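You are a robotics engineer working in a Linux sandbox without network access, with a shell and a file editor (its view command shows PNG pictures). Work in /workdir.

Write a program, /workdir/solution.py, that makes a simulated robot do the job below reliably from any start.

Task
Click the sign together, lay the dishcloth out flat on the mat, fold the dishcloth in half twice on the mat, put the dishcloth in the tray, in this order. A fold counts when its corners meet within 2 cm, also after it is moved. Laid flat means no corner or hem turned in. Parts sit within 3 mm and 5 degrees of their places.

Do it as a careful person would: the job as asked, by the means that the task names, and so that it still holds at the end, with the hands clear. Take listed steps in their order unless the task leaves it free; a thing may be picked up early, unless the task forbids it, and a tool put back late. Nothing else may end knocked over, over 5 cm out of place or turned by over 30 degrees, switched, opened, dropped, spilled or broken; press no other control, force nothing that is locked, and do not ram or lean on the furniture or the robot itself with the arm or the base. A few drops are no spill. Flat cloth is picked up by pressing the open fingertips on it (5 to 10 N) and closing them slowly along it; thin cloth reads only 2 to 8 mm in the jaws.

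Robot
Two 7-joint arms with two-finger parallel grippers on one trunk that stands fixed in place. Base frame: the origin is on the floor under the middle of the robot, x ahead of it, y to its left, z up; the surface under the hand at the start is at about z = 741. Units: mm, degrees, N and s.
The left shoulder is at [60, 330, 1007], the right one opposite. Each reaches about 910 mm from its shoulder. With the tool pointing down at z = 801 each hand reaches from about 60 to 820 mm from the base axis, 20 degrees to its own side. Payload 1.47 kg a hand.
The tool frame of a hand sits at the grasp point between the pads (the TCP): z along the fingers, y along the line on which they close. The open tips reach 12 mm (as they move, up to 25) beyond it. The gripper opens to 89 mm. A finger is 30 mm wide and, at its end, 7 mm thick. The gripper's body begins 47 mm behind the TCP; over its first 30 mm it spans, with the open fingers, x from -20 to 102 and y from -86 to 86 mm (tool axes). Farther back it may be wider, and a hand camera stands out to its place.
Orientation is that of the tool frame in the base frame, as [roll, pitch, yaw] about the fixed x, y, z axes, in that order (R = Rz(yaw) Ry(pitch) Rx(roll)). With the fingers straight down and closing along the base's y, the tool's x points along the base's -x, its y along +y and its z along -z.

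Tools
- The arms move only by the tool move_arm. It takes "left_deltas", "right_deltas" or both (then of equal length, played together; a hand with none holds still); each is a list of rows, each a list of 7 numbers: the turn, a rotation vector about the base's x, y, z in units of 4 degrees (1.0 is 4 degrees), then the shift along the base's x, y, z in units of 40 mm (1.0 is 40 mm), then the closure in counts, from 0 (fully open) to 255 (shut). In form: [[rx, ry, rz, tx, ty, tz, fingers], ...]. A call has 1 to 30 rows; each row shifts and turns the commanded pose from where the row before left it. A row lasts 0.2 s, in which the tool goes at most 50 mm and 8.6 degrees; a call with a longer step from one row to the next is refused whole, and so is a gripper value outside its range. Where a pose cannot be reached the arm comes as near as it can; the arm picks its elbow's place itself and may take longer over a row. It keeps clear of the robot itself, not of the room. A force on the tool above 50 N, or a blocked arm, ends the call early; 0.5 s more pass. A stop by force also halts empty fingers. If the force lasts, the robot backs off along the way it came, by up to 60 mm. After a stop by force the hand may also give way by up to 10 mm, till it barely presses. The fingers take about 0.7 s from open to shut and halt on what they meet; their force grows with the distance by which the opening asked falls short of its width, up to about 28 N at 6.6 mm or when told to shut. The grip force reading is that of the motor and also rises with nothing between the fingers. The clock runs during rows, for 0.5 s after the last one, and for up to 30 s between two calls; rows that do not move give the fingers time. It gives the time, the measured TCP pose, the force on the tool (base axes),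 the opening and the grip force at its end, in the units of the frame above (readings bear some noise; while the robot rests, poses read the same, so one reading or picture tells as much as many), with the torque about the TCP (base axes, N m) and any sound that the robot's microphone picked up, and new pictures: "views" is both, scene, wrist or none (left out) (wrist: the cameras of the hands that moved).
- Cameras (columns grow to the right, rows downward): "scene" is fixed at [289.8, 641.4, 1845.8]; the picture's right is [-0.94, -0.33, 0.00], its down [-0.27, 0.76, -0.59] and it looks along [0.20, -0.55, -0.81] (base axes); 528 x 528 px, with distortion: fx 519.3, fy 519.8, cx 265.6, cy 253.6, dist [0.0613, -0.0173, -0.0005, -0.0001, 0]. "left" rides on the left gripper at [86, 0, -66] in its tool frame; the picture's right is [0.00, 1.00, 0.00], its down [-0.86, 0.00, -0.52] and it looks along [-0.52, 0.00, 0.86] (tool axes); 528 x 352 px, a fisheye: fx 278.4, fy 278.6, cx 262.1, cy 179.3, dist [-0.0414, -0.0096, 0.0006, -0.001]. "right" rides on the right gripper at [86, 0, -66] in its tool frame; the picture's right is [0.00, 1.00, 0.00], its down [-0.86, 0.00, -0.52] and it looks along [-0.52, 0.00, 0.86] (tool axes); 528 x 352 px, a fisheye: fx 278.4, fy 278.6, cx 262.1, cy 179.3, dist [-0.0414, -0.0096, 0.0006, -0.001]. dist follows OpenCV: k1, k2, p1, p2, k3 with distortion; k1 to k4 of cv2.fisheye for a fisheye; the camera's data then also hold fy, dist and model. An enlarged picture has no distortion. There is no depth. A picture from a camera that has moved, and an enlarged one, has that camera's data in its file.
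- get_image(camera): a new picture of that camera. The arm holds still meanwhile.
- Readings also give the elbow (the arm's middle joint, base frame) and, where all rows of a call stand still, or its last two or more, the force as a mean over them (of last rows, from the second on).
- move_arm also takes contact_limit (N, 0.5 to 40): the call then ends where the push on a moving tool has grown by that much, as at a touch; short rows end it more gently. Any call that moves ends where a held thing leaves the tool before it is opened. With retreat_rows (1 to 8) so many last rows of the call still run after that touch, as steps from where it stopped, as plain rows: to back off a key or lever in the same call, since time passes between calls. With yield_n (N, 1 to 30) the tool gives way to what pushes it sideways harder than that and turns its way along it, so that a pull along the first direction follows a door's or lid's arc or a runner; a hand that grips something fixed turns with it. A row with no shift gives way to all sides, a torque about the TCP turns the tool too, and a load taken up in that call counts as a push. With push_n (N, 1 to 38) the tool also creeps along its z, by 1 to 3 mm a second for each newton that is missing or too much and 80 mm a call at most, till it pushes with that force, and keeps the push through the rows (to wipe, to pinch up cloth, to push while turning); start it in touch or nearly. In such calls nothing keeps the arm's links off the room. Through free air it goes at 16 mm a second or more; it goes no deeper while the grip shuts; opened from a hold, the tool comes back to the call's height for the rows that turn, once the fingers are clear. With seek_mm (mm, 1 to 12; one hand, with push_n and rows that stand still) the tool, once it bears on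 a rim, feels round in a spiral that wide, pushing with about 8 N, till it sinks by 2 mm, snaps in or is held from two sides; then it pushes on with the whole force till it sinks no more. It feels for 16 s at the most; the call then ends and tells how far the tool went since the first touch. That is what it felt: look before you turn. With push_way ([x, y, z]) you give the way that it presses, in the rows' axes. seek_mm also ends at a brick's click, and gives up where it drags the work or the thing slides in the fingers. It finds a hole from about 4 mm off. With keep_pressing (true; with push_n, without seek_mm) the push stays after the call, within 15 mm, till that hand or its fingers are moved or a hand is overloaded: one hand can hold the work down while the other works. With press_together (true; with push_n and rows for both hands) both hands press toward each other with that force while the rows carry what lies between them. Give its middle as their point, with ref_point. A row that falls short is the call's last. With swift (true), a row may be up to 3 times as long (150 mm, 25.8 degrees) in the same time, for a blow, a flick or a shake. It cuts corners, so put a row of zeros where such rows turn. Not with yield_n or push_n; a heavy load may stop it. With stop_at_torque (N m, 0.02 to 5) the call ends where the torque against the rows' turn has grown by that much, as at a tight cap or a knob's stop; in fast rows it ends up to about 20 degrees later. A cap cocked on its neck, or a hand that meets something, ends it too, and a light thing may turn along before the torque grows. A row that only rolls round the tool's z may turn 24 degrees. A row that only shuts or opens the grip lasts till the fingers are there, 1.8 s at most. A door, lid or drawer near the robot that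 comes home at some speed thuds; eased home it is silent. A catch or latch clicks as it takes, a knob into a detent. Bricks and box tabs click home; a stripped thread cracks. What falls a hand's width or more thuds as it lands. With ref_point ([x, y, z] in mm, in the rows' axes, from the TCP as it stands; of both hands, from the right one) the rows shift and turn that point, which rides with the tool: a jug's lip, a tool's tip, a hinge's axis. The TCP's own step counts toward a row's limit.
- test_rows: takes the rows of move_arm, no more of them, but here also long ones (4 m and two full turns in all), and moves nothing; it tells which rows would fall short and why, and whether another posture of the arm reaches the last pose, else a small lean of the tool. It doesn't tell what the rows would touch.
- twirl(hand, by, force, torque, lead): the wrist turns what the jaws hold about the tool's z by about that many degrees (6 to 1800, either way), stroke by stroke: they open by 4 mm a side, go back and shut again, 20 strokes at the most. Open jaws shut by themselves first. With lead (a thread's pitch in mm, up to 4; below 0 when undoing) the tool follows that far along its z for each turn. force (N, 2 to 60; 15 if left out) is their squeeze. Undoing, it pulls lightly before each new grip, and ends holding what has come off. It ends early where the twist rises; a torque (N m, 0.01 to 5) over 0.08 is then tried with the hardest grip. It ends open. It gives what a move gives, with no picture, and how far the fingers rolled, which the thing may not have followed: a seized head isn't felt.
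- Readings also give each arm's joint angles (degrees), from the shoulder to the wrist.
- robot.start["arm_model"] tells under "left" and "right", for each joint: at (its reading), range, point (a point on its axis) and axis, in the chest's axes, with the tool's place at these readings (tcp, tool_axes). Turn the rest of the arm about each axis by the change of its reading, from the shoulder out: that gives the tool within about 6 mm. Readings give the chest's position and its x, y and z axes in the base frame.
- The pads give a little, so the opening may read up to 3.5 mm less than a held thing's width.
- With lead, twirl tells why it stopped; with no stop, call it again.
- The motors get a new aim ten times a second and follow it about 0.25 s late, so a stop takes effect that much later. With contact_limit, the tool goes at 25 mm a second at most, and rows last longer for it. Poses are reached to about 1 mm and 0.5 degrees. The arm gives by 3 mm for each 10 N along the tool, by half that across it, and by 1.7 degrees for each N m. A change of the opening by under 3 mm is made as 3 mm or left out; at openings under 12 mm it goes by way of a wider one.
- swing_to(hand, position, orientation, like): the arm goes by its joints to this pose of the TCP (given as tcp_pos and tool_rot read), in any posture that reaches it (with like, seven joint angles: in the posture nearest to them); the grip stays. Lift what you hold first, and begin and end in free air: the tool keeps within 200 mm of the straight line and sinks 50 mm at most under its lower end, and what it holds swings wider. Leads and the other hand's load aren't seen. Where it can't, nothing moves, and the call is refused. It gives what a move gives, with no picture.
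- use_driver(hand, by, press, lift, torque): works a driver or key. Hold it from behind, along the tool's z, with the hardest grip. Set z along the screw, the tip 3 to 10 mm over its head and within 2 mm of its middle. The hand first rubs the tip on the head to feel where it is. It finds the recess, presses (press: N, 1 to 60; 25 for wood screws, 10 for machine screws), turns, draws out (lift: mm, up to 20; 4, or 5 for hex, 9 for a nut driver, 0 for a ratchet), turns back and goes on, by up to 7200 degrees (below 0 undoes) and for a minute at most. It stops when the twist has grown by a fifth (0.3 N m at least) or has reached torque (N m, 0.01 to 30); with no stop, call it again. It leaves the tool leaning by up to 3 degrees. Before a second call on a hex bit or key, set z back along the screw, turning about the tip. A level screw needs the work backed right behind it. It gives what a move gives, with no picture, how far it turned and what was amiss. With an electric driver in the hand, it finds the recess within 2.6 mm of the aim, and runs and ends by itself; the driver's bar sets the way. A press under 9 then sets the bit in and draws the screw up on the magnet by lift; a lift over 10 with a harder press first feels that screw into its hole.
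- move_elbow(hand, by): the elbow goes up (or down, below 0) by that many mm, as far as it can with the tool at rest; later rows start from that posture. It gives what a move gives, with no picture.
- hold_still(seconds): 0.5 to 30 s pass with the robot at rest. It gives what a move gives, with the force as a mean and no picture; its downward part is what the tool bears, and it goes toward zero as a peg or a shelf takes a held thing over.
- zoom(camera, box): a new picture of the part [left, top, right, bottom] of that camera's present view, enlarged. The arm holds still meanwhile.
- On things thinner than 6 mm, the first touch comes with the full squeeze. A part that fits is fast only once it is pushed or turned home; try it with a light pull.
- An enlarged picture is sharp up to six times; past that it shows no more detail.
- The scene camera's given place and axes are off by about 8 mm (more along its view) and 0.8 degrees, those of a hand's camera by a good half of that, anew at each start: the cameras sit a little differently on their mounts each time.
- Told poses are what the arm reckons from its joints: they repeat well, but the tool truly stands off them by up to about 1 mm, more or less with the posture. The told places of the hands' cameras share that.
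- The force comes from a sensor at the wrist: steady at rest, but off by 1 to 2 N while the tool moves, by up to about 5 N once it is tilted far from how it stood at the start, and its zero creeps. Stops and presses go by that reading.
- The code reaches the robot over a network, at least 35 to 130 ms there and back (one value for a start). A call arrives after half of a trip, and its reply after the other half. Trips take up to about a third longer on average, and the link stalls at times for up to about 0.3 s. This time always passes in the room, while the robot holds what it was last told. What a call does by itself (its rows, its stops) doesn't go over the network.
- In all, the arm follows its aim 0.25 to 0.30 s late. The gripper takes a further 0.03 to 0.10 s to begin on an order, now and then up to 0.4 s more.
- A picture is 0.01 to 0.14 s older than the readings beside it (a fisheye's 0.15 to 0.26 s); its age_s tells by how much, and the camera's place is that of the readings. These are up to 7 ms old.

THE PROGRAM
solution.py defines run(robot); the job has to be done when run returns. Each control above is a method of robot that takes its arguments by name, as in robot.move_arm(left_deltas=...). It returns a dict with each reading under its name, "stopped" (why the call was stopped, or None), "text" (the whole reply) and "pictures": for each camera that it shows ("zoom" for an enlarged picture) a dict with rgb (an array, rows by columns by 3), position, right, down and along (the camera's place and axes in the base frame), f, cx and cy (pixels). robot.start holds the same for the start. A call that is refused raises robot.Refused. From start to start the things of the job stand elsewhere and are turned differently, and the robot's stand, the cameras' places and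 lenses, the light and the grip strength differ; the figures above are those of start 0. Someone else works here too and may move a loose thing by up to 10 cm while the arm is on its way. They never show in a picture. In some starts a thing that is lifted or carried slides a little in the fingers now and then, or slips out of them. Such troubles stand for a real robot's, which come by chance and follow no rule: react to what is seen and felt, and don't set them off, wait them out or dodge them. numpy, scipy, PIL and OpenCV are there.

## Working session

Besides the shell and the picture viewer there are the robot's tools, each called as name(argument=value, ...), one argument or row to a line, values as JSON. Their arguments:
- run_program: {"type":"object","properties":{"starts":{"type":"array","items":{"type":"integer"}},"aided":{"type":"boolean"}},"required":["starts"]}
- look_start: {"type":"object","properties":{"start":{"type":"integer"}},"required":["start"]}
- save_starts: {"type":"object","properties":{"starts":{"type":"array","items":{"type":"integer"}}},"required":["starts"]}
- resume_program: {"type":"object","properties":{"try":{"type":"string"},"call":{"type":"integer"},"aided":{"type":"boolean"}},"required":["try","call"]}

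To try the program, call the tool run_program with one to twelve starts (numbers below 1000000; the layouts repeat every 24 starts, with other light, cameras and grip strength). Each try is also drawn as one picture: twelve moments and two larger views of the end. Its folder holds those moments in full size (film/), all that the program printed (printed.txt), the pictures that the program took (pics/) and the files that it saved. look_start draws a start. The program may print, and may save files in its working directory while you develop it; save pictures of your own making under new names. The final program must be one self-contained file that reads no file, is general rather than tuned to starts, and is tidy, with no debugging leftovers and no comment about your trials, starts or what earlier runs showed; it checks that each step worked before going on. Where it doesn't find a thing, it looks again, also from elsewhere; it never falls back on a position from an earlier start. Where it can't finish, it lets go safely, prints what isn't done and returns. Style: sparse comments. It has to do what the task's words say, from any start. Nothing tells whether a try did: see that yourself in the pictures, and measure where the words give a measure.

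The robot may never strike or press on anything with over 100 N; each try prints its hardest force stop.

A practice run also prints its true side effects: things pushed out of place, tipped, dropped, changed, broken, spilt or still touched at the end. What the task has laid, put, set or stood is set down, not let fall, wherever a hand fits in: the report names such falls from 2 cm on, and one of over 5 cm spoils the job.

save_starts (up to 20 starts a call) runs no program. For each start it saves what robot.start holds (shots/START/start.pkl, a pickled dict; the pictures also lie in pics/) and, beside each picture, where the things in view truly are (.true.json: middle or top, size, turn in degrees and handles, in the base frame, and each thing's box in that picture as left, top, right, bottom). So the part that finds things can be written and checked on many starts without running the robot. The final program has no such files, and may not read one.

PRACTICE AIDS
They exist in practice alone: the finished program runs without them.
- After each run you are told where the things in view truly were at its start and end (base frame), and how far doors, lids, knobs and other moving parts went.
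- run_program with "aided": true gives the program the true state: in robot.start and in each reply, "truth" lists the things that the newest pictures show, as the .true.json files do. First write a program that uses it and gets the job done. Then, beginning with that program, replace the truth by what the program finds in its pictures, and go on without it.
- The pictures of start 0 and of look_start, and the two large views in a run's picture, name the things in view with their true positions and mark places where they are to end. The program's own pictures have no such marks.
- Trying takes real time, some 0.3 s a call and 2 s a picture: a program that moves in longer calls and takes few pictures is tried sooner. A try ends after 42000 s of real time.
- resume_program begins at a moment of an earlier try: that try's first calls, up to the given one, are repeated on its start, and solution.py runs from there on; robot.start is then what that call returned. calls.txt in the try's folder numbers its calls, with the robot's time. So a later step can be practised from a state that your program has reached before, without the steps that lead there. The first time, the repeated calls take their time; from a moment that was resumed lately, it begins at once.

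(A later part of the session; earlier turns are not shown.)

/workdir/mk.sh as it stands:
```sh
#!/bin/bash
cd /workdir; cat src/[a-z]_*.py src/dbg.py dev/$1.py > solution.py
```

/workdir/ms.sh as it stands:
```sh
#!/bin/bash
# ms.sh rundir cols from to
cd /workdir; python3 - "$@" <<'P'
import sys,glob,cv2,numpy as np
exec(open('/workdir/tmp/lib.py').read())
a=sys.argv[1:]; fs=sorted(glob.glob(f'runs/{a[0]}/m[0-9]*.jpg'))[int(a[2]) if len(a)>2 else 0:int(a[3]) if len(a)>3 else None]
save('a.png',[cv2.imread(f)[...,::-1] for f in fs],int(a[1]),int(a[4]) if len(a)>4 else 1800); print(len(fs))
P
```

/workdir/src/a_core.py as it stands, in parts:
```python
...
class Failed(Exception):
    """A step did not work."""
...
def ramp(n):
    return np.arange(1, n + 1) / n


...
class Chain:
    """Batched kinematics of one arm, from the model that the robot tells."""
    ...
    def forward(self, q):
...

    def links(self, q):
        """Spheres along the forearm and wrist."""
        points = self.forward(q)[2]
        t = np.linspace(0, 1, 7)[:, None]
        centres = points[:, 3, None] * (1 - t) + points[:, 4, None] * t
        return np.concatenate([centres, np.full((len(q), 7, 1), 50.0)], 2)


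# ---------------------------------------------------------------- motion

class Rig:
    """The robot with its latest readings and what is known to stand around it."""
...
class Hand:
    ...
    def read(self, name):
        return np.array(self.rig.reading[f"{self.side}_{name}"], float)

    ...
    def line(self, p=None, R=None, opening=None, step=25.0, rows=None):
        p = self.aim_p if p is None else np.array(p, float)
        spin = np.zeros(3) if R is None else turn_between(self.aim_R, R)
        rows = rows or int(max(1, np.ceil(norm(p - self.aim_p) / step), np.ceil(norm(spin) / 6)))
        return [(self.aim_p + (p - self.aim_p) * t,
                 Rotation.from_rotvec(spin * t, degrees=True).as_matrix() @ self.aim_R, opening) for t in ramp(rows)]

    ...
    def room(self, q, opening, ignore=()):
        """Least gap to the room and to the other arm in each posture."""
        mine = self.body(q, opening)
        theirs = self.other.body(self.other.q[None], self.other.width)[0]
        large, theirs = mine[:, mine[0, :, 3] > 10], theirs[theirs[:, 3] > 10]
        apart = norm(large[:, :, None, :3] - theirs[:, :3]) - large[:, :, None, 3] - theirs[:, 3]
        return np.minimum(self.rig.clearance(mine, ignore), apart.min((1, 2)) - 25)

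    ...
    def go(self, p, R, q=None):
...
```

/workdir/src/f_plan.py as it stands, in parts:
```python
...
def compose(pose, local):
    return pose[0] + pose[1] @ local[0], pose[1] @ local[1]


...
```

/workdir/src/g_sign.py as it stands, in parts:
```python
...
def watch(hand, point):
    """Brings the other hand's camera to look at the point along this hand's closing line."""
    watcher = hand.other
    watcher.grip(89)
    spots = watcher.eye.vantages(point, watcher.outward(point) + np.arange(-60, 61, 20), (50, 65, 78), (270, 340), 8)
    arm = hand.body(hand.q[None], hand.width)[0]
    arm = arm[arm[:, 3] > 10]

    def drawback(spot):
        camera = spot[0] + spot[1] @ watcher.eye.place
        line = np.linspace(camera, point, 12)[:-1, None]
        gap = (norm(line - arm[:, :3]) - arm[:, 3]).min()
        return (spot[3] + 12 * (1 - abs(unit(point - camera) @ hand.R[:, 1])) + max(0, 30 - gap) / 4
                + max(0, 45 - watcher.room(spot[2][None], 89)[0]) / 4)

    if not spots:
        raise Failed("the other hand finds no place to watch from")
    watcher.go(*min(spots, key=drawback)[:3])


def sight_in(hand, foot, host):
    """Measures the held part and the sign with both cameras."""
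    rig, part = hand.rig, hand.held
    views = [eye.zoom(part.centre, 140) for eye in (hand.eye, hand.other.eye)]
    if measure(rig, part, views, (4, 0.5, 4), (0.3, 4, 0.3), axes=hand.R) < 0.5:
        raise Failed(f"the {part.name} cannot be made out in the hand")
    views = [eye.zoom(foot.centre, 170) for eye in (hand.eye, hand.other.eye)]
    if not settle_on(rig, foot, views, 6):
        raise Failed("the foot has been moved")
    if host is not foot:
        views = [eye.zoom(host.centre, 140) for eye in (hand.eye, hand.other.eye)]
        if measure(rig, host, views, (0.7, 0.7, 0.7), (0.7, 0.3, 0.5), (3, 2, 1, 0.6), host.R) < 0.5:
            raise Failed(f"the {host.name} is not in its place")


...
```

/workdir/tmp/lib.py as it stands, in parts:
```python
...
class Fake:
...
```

run_program(
  starts=[79],
  aided=true,
)

```text
start 79: the program crashed; ended at 191 s after 132 calls; force stops 0; side effects: price post1 is still touched; picture: runs/052_start79/film.png
truly, at the start (base frame, mm): card frame middle [712.0, -244.0, 768.0], turned 175.0 degrees; offer card middle [581.0, 219.0, 778.0], turned -60.0 degrees; header clip middle [592.0, 334.0, 755.0], turned -137.0 degrees; sign post middle [651.0, -147.0, 749.0], turned -98.0 degrees; sign post middle [597.0, -94.0, 749.0], turned 95.0 degrees; dishcloth middle [361.0, 337.0, 739.0], its own corners [[212.0, 542.0, 741.0], [173.0, 276.0, 679.0], [502.0, 141.0, 742.0], [592.0, 407.0, 741.0]], 100% lying open; mat top [390.0, -50.0, 741.0], turned -90.0 degrees; show tray top [499.0, -434.0, 744.0], turned -95.0 degrees; card block middle [579.0, 218.0, 750.0], turned -60.0 degrees; sign foot middle [615.0, 50.0, 752.0], turned -90.0 degrees; leaflet middle [812.0, 90.0, 873.0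], turned -90.0 degrees
truly, at the end (base frame, mm): card frame middle [712.0, -244.0, 768.0], turned 175.0 degrees; offer card middle [581.0, 219.0, 778.0], turned -60.0 degrees; header clip middle [592.0, 334.0, 755.0], turned -137.0 degrees; sign post middle [614.0, 17.0, 790.0], turned -150.0 degrees; sign post middle [614.0, 83.0, 840.0], turned 63.0 degrees; dishcloth middle [361.0, 337.0, 739.0], its own corners [[212.0, 542.0, 741.0], [173.0, 276.0, 679.0], [502.0, 141.0, 742.0], [592.0, 407.0, 741.0]], 100% lying open; mat top [390.0, -50.0, 741.0], turned -90.0 degrees; show tray top [499.0, -434.0, 744.0], turned -95.0 degrees; sign foot middle [614.0, 49.0, 752.0], turned -90.0 degrees; card block middle [579.0, 218.0, 750.0], turned -60.0 degrees; leaflet middle [812.0, 90.0, 873.0], turned -90.0 degrees
   [ 1.71  1.58 -1.47]
20 #95 t 140.0 r [599.6, 9.2, 790.1] [179.9, -71.9, 30.6] F [-1.7, -1.0, 18.1] T [0.06, -0.13, 0.03] w 18.0 q [34, 56, -1, 119, 3, -67, 0] heard: snap
    [ 2.51  1.78 -5.17]
unload #96 t 142.6 r [598.5, 8.6, 790.4] [179.9, -70.8, 30.6] F [3.1, 2.0, 2.5] T [0.08, -0.14, 0.06] w 18.0 q [34, 55, -1, 120, 3, -66, 0] 
  T sign post [([614.0, 17.0, 790.0], -150.0, 0, [754.0, 825.0]), ([597.0, -94.0, 749.0], 95.0, 90, [740.0, 758.0])]
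  meas #106 post sup 0.91 [596.2 -94.1 749. ] d [-0.8 -0.1  0. ] [ 0.  -0.  -0.6]
PLAN #106 post left True
  meas #114 post sup 0.93 [595.4 -94.3 749.1] d [-0.8 -0.2  0. ] [-0.   0.   0.7]
width 18.0
Traceback (most recent call last):
  File "solution.py", line 1060, in run
    if final: click_in(hand,foot,host,(np.array(seat,float),host.R.T@pose[1]))
              ~~~~~~~~^^^^^^^^^^^^^^^^^^^^^^^^^^^^^^^^^^^^^^^^^^^^^^^^^^^^^^^^
  File "solution.py", line 965, in click_in
    watch(hand, (part.centre + compose(host.pose, seat)[0]) / 2)
    ~~~~~^^^^^^^^^^^^^^^^^^^^^^^^^^^^^^^^^^^^^^^^^^^^^^^^^^^^^^^
  File "solution.py", line 941, in watch
    watcher.go(*min(spots, key=drawback)[:3])
    ~~~~~~~~~~^^^^^^^^^^^^^^^^^^^^^^^^^^^^^^^
  File "solution.py", line 369, in go
    self.swing(posture)
    ~~~~~~~~~~^^^^^^^^^
  File "solution.py", line 347, in swing
    return self.swing(q)
           ~~~~~~~~~~^^^
  File "solution.py", line 356, in swing
    return self.swing(q)
           ~~~~~~~~~~^^^
  File "solution.py", line 356, in swing
    return self.swing(q)
           ~~~~~~~~~~^^^
  File "solution.py", line 350, in swing
    stopped = self.rig.call("swing_to", hand=self.side, position=p.tolist(), like=q.tolist(),
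              ~~~~~~~~~~~~~^^^^^^^^^^^^^^^^^^^^^^^^^^^^^^^^^^^^^^^^^^^^^^^^^^^^^^^^^^^^^^^^^^
  File "solution.py", line 992, in _logged
    r = _call(self, control, **a); LOG.append(r); return r
  File "solution.py", line 209, in call
    raise Failed(f"{control} was refused: {why}") from None
<run_path>.Failed: swing_to was refused: it found no way there; nothing moved
```

```bash
cd /workdir && cat runs/052_start79/printed.txt | cut -c1-260 | head -60; tail -18 runs/052_start79/calls.txt | cut -c1-330
```

```text
[1.28, 0.75, 4.09, 0.03, 0.34, -0.3] [615.24  49.7  740.  ]
[-4.04, 2.78, 5.62, 0.1, -0.02, 0.02] [614.88  49.94 740.  ]
  meas #69 post sup 0.78 [ 650.4 -147.1  749. ] d [-0.6 -0.1  0. ] [ 0.  -0.   0.5]
PLAN #69 post right True
  meas #73 post sup 0.89 [ 650.4 -147.5  749.1] d [-0.  -0.3  0.1] [-0.  0. -1.]
width 18.0
  meas #87 post sup 0.79 [615.5  18.2 838.7] d [ 0.6  0.7 -0.9] [-0.2  0.1 -0. ]
  meas #89 foot sup 0.80 [615.2  50.7 752.9] d [0.3 0.7 0.4] [-0.  0.  1.]
post 0 left [ 0.21  0.58 -0.27] [-1.1 -0.8  2.7]
8 #93 t 136.3 r [597.6, 8.2, 794.6] [179.9, -70.8, 30.6] F [-2.1, -1.5, 7.4] T [0.03, -0.01, 0.04] w 18.0 q [34, 54, -1, 121, 3, -65, 0] 
    [ 0.51  0.78 -0.67]
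14 #94 t 138.1 r [598.8, 9.0, 793.8] [179.8, -71.4, 30.6] F [-1.8, -1.5, 12.8] T [0.08, -0.14, 0.02] w 18.0 q [34, 55, -1, 120, 3, -66, 0] 
    [ 1.71  1.58 -1.47]
20 #95 t 140.0 r [599.6, 9.2, 790.1] [179.9, -71.9, 30.6] F [-1.7, -1.0, 18.1] T [0.06, -0.13, 0.03] w 18.0 q [34, 56, -1, 119, 3, -67, 0] heard: snap
    [ 2.51  1.78 -5.17]
unload #96 t 142.6 r [598.5, 8.6, 790.4] [179.9, -70.8, 30.6] F [3.1, 2.0, 2.5] T [0.08, -0.14, 0.06] w 18.0 q [34, 55, -1, 120, 3, -66, 0] 
  T sign post [([614.0, 17.0, 790.0], -150.0, 0, [754.0, 825.0]), ([597.0, -94.0, 749.0], 95.0, 90, [740.0, 758.0])]
  meas #106 post sup 0.91 [596.2 -94.1 749. ] d [-0.8 -0.1  0. ] [ 0.  -0.  -0.6]
PLAN #106 post left True
  meas #114 post sup 0.93 [595.4 -94.3 749.1] d [-0.8 -0.2  0. ] [-0.   0.   0.7]
width 18.0
Traceback (most recent call last):
  File "solution.py", line 1060, in run
    if final: click_in(hand,foot,host,(np.array(seat,float),host.R.T@pose[1]))
              ~~~~~~~~^^^^^^^^^^^^^^^^^^^^^^^^^^^^^^^^^^^^^^^^^^^^^^^^^^^^^^^^
  File "solution.py", line 965, in click_in
    watch(hand, (part.centre + compose(host.pose, seat)[0]) / 2)
    ~~~~~^^^^^^^^^^^^^^^^^^^^^^^^^^^^^^^^^^^^^^^^^^^^^^^^^^^^^^^
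  File "solution.py", line 941, in watch
    watcher.go(*min(spots, key=drawback)[:3])
    ~~~~~~~~~~^^^^^^^^^^^^^^^^^^^^^^^^^^^^^^^
  File "solution.py", line 369, in go
    self.swing(posture)
    ~~~~~~~~~~^^^^^^^^^
  File "solution.py", line 347, in swing
    return self.swing(q)
           ~~~~~~~~~~^^^
  File "solution.py", line 356, in swing
    return self.swing(q)
           ~~~~~~~~~~^^^
  File "solution.py", line 356, in swing
    return self.swing(q)
           ~~~~~~~~~~^^^
  File "solution.py", line 350, in swing
    stopped = self.rig.call("swing_to", hand=self.side, position=p.tolist(), like=q.tolist(),
              ~~~~~~~~~~~~~^^^^^^^^^^^^^^^^^^^^^^^^^^^^^^^^^^^^^^^^^^^^^^^^^^^^^^^^^^^^^^^^^^
  File "solution.py", line 992, in _logged
    r = _call(self, control, **a); LOG.append(r); return r
  File "solution.py", line 209, in call
    raise Failed(f"{control} was refused: {why}") from None
<run_path>.Failed: swing_to was refused: it found no way there; nothing moved
110 164.7 s swing_to
111 166.4 s swing_to
112 167.5 s swing_to
113 168.9 s hold_still
114 169.0 s zoom
115 170.1 s move_arm
116 172.2 s move_arm
117 173.6 s move_arm
118 175.3 s move_arm
119 176.5 s move_arm
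120 177.6 s swing_to
121 179.9 s swing_to
122 182.1 s swing_to
123 183.3 s swing_to
124 184.6 s move_arm
125 187.7 s swing_to
126 189.3 s swing_to
127 190.6 s swing_to
```

View /workdir/runs/052_start79/film.png

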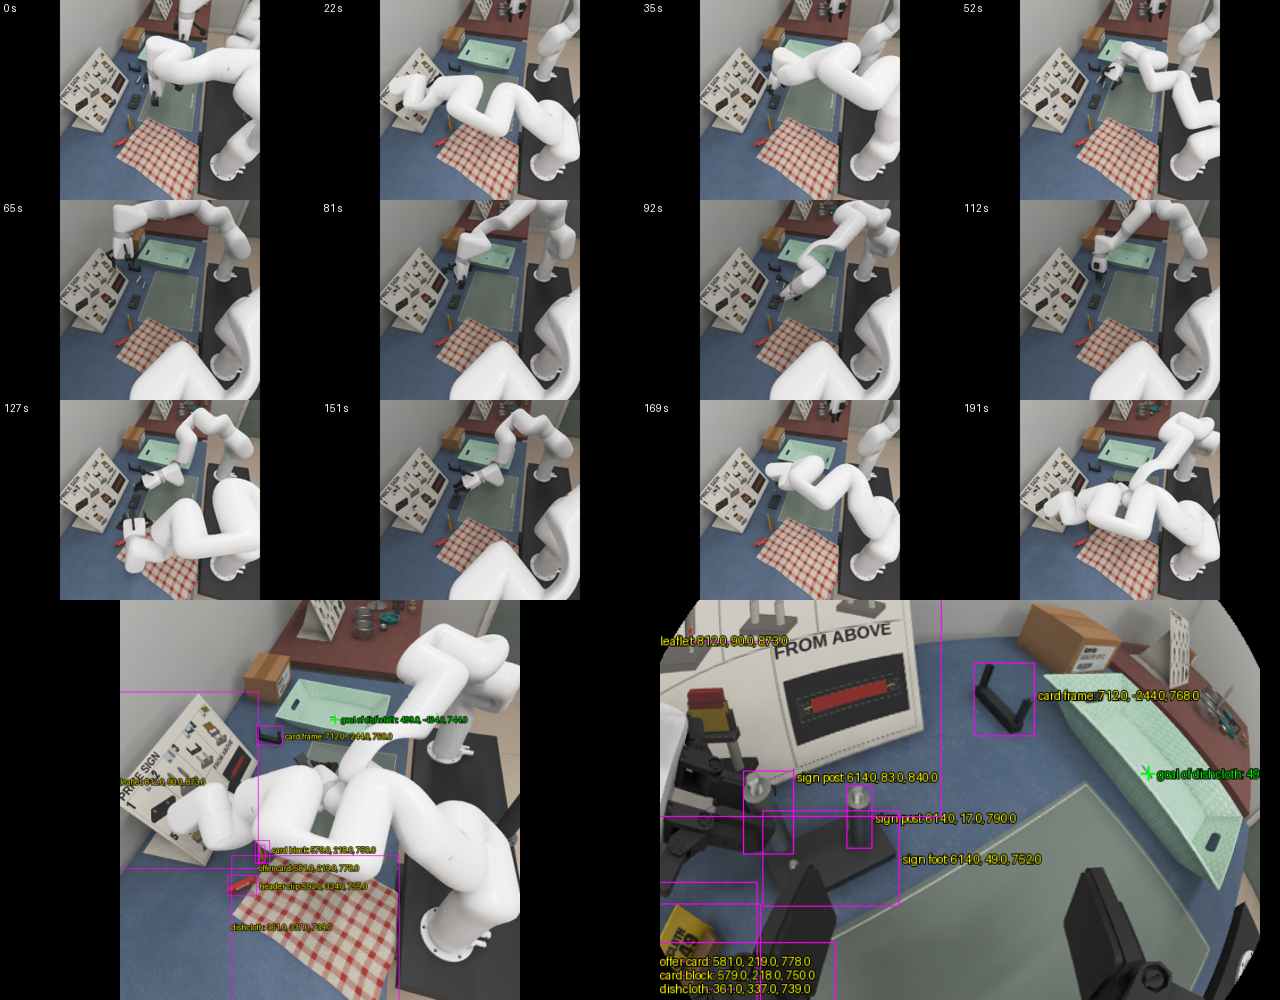

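```bash
cd /workdir && cat > tmp/t.py <<'E'
exec(open('/workdir/tmp/lib.py').read())
f=Fake(0); c=Chain(f.start,'left')
p,R,pts,ax=c.forward(np.array([[0,0,0,90,0,90,0.]]))
print(p,pts[0].round(1),ax[0].round(2),c.limits)
E
python3 tmp/t.py; tail -3 runs/052_start79/calls.txt; ls runs/052_start79
```

```text
[[ 531.08  330.02 1130.52]] [[  60.2  330.  1006.8]
 [  60.2  330.  1006.8]
 [  60.1  330.  1299.8]
 [ 112.7  330.  1299.8]
 [ 455.2  329.9 1377.3]
 [ 455.2  329.9 1377.3]
 [ 531.2  329.9 1280.3]] [[ 0.  0. -1.]
 [ 0.  1.  0.]
 [-0. -0. -1.]
 [ 0.  1.  0.]
 [-1.  0.  0.]
 [ 0.  1. -0.]
 [ 0. -0.  1.]] [[-175.  175.]
 [-116.  118.]
 [-175.  175.]
 [  -3.  181.]
 [-175.  175.]
 [ -95.  178.]
 [-175.  175.]]
125 187.7 s swing_to
126 189.3 s swing_to
127 190.6 s swing_to
calls.txt
film
film.png
m000.jpg
m001.jpg
m002.jpg
m003.jpg
m004.jpg
m005.jpg
m006.jpg
m007.jpg
pics
printed.txt
solution.py
```

```bash
cd /workdir && python3 - <<'E'
import re
s=open('src/a_core.py').read()
old=s[s.index('    def links(self, q):'):s.index('# ---------------------------------------------------------------- motion')]
new='''    def links(self, q):
        """Spheres along the upper arm and the cranked forearm."""
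        points, axes = self.forward(q)[2:]
        shoulder, elbow, wrist = points[:, 1], points[:, 3], points[:, 4]
        crank = wrist - axes[:, 4] * ((wrist - elbow) * axes[:, 4]).sum(1, keepdims=True) * 0.7
        balls = [np.c_[a + (b - a) * t, np.full(len(q), radius)] for a, b, radius, count
                 in ((shoulder, elbow, 66.0, 4), (elbow, crank, 58.0, 2), (crank, wrist, 52.0, 4)) for t in ramp(count)]
        return np.stack(balls, 1)


'''
s=s.replace(old,new)
s=s.replace("apart.min((1, 2)) - 25)","apart.min((1, 2)) - 30)")
open('src/a_core.py','w').write(s)
s=open('src/g_sign.py').read()
old=s[s.index('    if not spots:\n        raise Failed("the other hand finds'):s.index('def sight_in')]
new='''    for spot in sorted(spots, key=drawback)[:3]:
        try:
            watcher.go(*spot[:3])
            return [hand.eye, watcher.eye]
        except Failed:
            continue
    return [hand.eye]


'''
s=s.replace(old,new)
s=s.replace('"""Brings the other hand\'s camera to look at the point along this hand\'s closing line."""','"""Brings the other camera to look at the point along this hand\'s closing line; returns the cameras that see it."""')
s=s.replace("def sight_in(hand, foot, host):","def sight_in(hand, eyes, foot, host):").replace("for eye in (hand.eye, hand.other.eye)]","for eye in eyes]")
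s=s.replace("    watch(hand, (part.centre + compose(host.pose, seat)[0]) / 2)\n    sight_in(hand, foot, host)","    eyes = watch(hand, (part.centre + compose(host.pose, seat)[0]) / 2)\n    print('eyes', len(eyes))\n    sight_in(hand, eyes, foot, host)")
open('src/g_sign.py','w').write(s)
E
./mk.sh e39
```

```text
(no output)
```

run_program(
  starts=[79],
  aided=true,
)

```text
start 79: the program crashed; ended at 130 s after 82 calls; force stops 0; side effects: none; picture: runs/053_start79/film.png
truly, at the start (base frame, mm): card frame middle [712.0, -244.0, 768.0], turned 175.0 degrees; offer card middle [581.0, 219.0, 778.0], turned -60.0 degrees; header clip middle [592.0, 334.0, 755.0], turned -137.0 degrees; sign post middle [651.0, -147.0, 749.0], turned -98.0 degrees; sign post middle [597.0, -94.0, 749.0], turned 95.0 degrees; dishcloth middle [361.0, 337.0, 739.0], its own corners [[212.0, 542.0, 741.0], [173.0, 276.0, 679.0], [502.0, 141.0, 742.0], [592.0, 407.0, 741.0]], 100% lying open; mat top [390.0, -50.0, 741.0], turned -90.0 degrees; show tray top [499.0, -434.0, 744.0], turned -95.0 degrees; card block middle [579.0, 218.0, 750.0], turned -60.0 degrees; sign foot middle [615.0, 50.0, 752.0], turned -90.0 degrees; leaflet middle [812.0, 90.0, 873.0], turned -90.0 degrees
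truly, at the end (base frame, mm): card frame middle [712.0, -244.0, 768.0], turned 175.0 degrees; offer card middle [581.0, 219.0, 778.0], turned -60.0 degrees; header clip middle [592.0, 334.0, 755.0], turned -137.0 degrees; sign post middle [533.0, 23.0, 752.0], turned 83.0 degrees; sign post middle [597.0, -94.0, 749.0], turned 95.0 degrees; dishcloth middle [361.0, 337.0, 739.0], its own corners [[212.0, 542.0, 741.0], [173.0, 276.0, 679.0], [502.0, 141.0, 742.0], [592.0, 407.0, 741.0]], 100% lying open; mat top [390.0, -50.0, 741.0], turned -90.0 degrees; show tray top [499.0, -434.0, 744.0], turned -95.0 degrees; sign foot middle [615.0, 50.0, 752.0], turned -90.0 degrees; leaflet middle [812.0, 90.0, 873.0], turned -90.0 degrees; card block middle [579.0, 218.0, 750.0], turned -60.0 degrees; tray middle [499.0, -434.0, 771.0], turned -95.0 degrees
[1.73, 0.26, 4.29, -0.13, 0.24, -0.15] [615.22  49.74 740.  ]
[-3.21, 3.76, 5.5, 0.34, -0.19, 0.06] [614.92  49.94 740.  ]
  meas #69 post sup 0.78 [ 650.6 -146.9  749. ] d [-0.4  0.1  0. ] [ 0.  -0.   0.7]
PLAN #69 post right True
  meas #73 post sup 0.79 [ 650.6 -147.7  749.2] d [-0.  -0.8  0.1] [ 0.  -0.  -0.4]
width 18.0
Traceback (most recent call last):
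  File "solution.py", line 352, in swing
    stopped = self.rig.call("swing_to", hand=self.side, position=p.tolist(), like=q.tolist(),
              ~~~~~~~~~~~~~^^^^^^^^^^^^^^^^^^^^^^^^^^^^^^^^^^^^^^^^^^^^^^^^^^^^^^^^^^^^^^^^^^
  File "solution.py", line 999, in _logged
    r = _call(self, control, **a); LOG.append(r); return r
  File "solution.py", line 211, in call
    raise Failed(f"{control} was refused: {why}") from None
<run_path>.Failed: swing_to was refused: it found no way there; nothing moved

During handling of the above exception, another exception occurred:

Traceback (most recent call last):
  File "solution.py", line 1067, in run
    if final: click_in(hand,foot,host,(np.array(seat,float),host.R.T@pose[1]))
              ~~~~~~~~^^^^^^^^^^^^^^^^^^^^^^^^^^^^^^^^^^^^^^^^^^^^^^^^^^^^^^^^
  File "solution.py", line 969, in click_in
    hand.go(p + Z * HOVER, R)
    ~~~~~~~^^^^^^^^^^^^^^^^^^
  File "solution.py", line 371, in go
    self.swing(posture)
    ~~~~~~~~~~^^^^^^^^^
  File "solution.py", line 358, in swing
    return self.swing(q)
           ~~~~~~~~~~^^^
  File "solution.py", line 361, in swing
    raise Failed(f"the {self.side} arm was stopped: {stopped}")
<run_path>.Failed: the right arm was stopped: stopped (right hand): the held thing left the tool; the commanded pose is now the measured one
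```

```bash
cd /workdir && tail -12 runs/053_start79/calls.txt; sed -n 70,86p runs/052_start79/calls.txt
```

```text
70 112.0 s move_arm
71 114.7 s swing_to
72 116.1 s hold_still
73 116.2 s zoom
74 117.3 s move_arm
75 119.3 s move_arm
76 120.8 s move_arm
77 122.5 s move_arm
78 123.9 s move_arm
79 126.0 s swing_to
80 128.3 s swing_to
81 129.8 s swing_to
70 103.5 s move_arm
71 106.2 s swing_to
72 107.6 s hold_still
73 107.7 s zoom
74 108.8 s move_arm
75 110.8 s move_arm
76 112.5 s move_arm
77 114.1 s move_arm
78 115.4 s move_arm
79 116.7 s swing_to
80 118.8 s swing_to
81 120.9 s swing_to
82 122.3 s swing_to
83 123.1 s move_arm
84 127.0 s swing_to
85 128.4 s hold_still
86 128.5 s zoom
```

View /workdir/runs/053_start79/film.png

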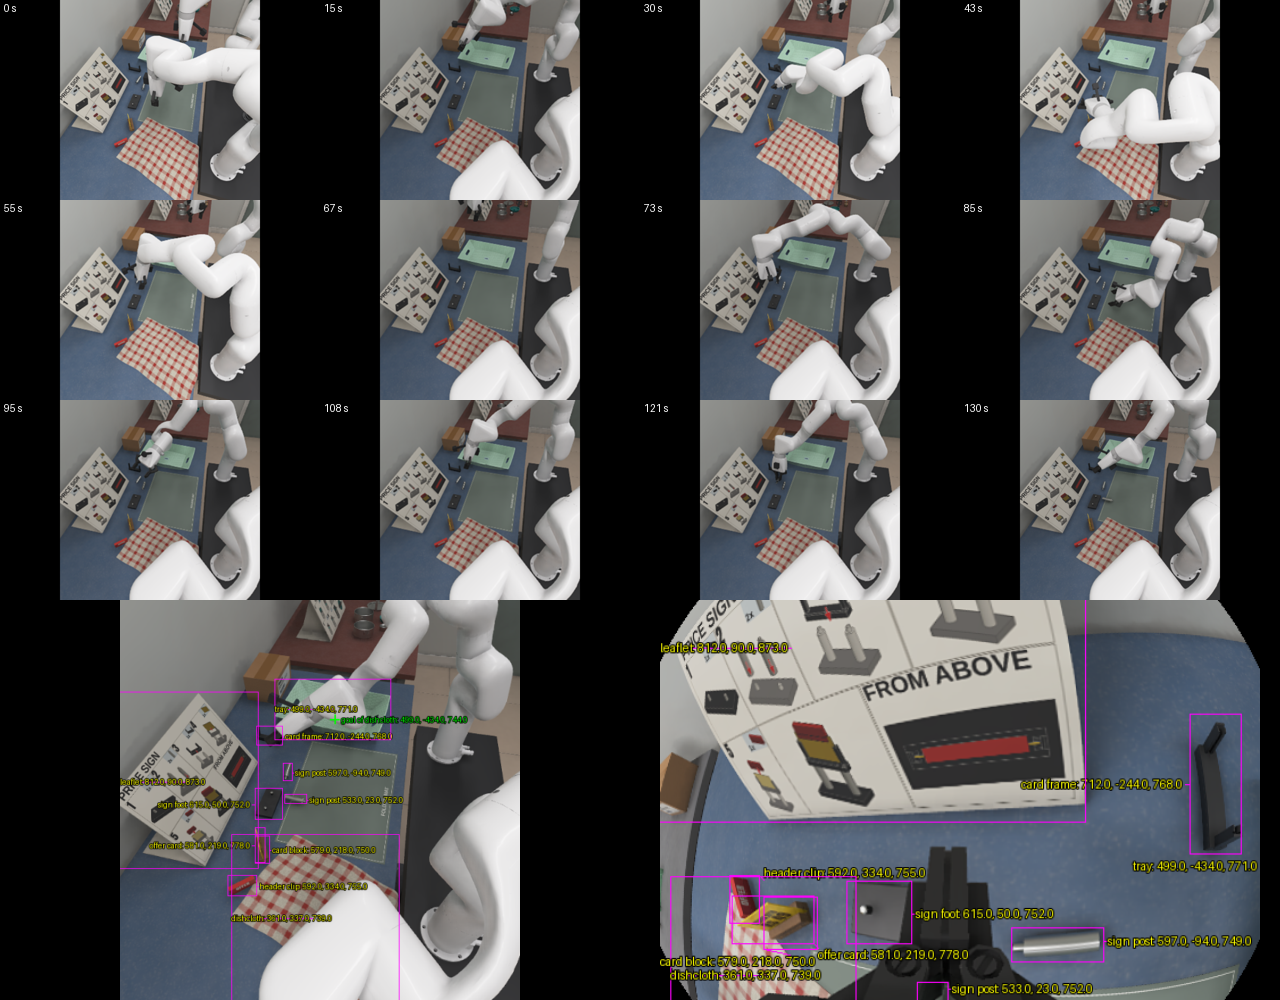

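run_program(
  starts=[103],
  aided=true,
)

```text
start 103: the program crashed; ended at 197 s after 132 calls; force stops 0; side effects: price post1 is still touched; picture: runs/054_start103/film.png
truly, at the start (base frame, mm): card frame middle [712.0, -244.0, 768.0], turned 175.0 degrees; offer card middle [581.0, 219.0, 778.0], turned -60.0 degrees; header clip middle [592.0, 334.0, 755.0], turned -137.0 degrees; sign post middle [651.0, -147.0, 749.0], turned -98.0 degrees; sign post middle [597.0, -94.0, 749.0], turned 95.0 degrees; dishcloth middle [361.0, 337.0, 739.0], its own corners [[212.0, 542.0, 741.0], [173.0, 276.0, 679.0], [502.0, 141.0, 742.0], [592.0, 407.0, 741.0]], 100% lying open; mat top [390.0, -50.0, 741.0], turned -90.0 degrees; show tray top [499.0, -434.0, 744.0], turned -95.0 degrees; card block middle [579.0, 218.0, 750.0], turned -60.0 degrees; sign foot middle [615.0, 50.0, 752.0], turned -90.0 degrees; tray middle [499.0, -434.0, 771.0], turned -95.0 degrees; leaflet middle [812.0, 90.0, 873.0], turned -90.0 degrees
truly, at the end (base frame, mm): card frame middle [712.0, -244.0, 768.0], turned 175.0 degrees; offer card middle [581.0, 219.0, 778.0], turned -60.0 degrees; header clip middle [592.0, 334.0, 755.0], turned -137.0 degrees; sign post middle [613.0, 17.0, 790.0], turned -149.0 degrees; sign post middle [615.0, 83.0, 839.0], turned 70.0 degrees; dishcloth middle [361.0, 337.0, 739.0], its own corners [[212.0, 542.0, 741.0], [173.0, 276.0, 679.0], [502.0, 141.0, 742.0], [592.0, 407.0, 741.0]], 100% lying open; mat top [390.0, -50.0, 741.0], turned -90.0 degrees; show tray top [499.0, -434.0, 744.0], turned -95.0 degrees; sign foot middle [614.0, 49.0, 752.0], turned -90.0 degrees; card block middle [579.0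, 218.0, 750.0], turned -60.0 degrees; leaflet middle [812.0, 90.0, 873.0], turned -90.0 degrees
[1.16, 3.4, 3.27, -0.16, 0.3, 0.07] [615.25  49.87 740.  ]
[1.45, 4.11, 2.11, 0.42, -1.04, -0.34] [614.75  50.13 740.  ]
  meas #69 post sup 0.77 [ 650.3 -147.   749. ] d [-0.7 -0.   0. ] [ 0. -0.  1.]
PLAN #69 post right True
  meas #73 post sup 0.79 [ 649.8 -147.3  749.2] d [-0.5 -0.3  0.1] [ 0.  -0.  -0.4]
width 18.0
eyes 2
  meas #87 post sup 0.86 [615.8  18.3 838.9] d [ 0.6  0.4 -0.4] [-0.1  0.1  0. ]
  meas #89 foot sup 0.84 [615.7  50.3 752.6] d [1.  0.2 0.1] [ 0.  -0.   0.1]
post 0 left [-0.4 -0.1  0.5] [ 0.1 -0.6  1.2]
8 #92 t 136.1 r [597.1, 7.6, 794.7] [179.8, -70.8, 30.5] F [-2.5, -2.2, 8.3] T [-0.02, 0.09, 0.0] w 18.0 q [33, 54, 1, 121, 3, -65, -1] 
    [-0.3  0.1  0.2]
14 #93 t 137.9 r [597.7, 7.9, 794.4] [179.9, -71.3, 30.5] F [-5.1, -2.9, 13.9] T [0.04, 0.0, 0.0] w 18.0 q [33, 54, 1, 120, 3, -66, -1] 
    [ 0.3  0.4 -0.1]
20 #94 t 139.8 r [600.0, 9.1, 792.4] [179.7, -72.1, 30.6] F [-1.1, -1.3, 17.4] T [0.12, -0.17, -0.02] w 18.0 q [33, 56, 1, 119, 3, -67, -1] 
    [ 2.6  1.6 -2.1]
27 #95 t 141.6 r [599.9, 9.3, 787.9] [179.8, -72.7, 30.4] F [-4.9, -3.5, 24.9] T [0.23, -0.33, -0.07] w 18.0 q [33, 57, 1, 118, 3, -68, -1] heard: snap
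    [ 2.5  1.8 -6.6]
unload #96 t 144.2 r [598.9, 9.0, 788.1] [179.9, -71.0, 30.5] F [2.4, 2.3, 1.7] T [0.12, -0.18, -0.04] w 18.0 q [33, 55, 1, 120, 3, -66, -1] 
  T sign post [([613.0, 17.0, 790.0], -149.0, 0, [754.0, 825.0]), ([597.0, -94.0, 749.0], 95.0, 90, [740.0, 758.0])]
  meas #107 post sup 0.90 [596.4 -93.9 749. ] d [-0.6  0.1  0. ] [0. 0. 0.]
PLAN #107 post left True
  meas #115 post sup 0.77 [596.  -93.9 749.1] d [-0.4  0.   0.1] [ 0.   0.  -0.3]
width 18.0
eyes 2
  meas #130 post sup 0.46 [615.6  82.6 839.7] d [0. 0. 0.] [0. 0. 0.]
Traceback (most recent call last):
  File "solution.py", line 1067, in run
    if final: click_in(hand,foot,host,(np.array(seat,float),host.R.T@pose[1]))
              ~~~~~~~~^^^^^^^^^^^^^^^^^^^^^^^^^^^^^^^^^^^^^^^^^^^^^^^^^^^^^^^^
  File "solution.py", line 973, in click_in
    sight_in(hand, eyes, foot, host)
    ~~~~~~~~^^^^^^^^^^^^^^^^^^^^^^^^
  File "solution.py", line 955, in sight_in
    raise Failed(f"the {part.name} cannot be made out in the hand")
<run_path>.Failed: the post cannot be made out in the hand
```

```bash
cd /workdir && rm -f tmp/a.png && ./ms.sh 054_start103 4 2 10 1800
```

```text
8
```

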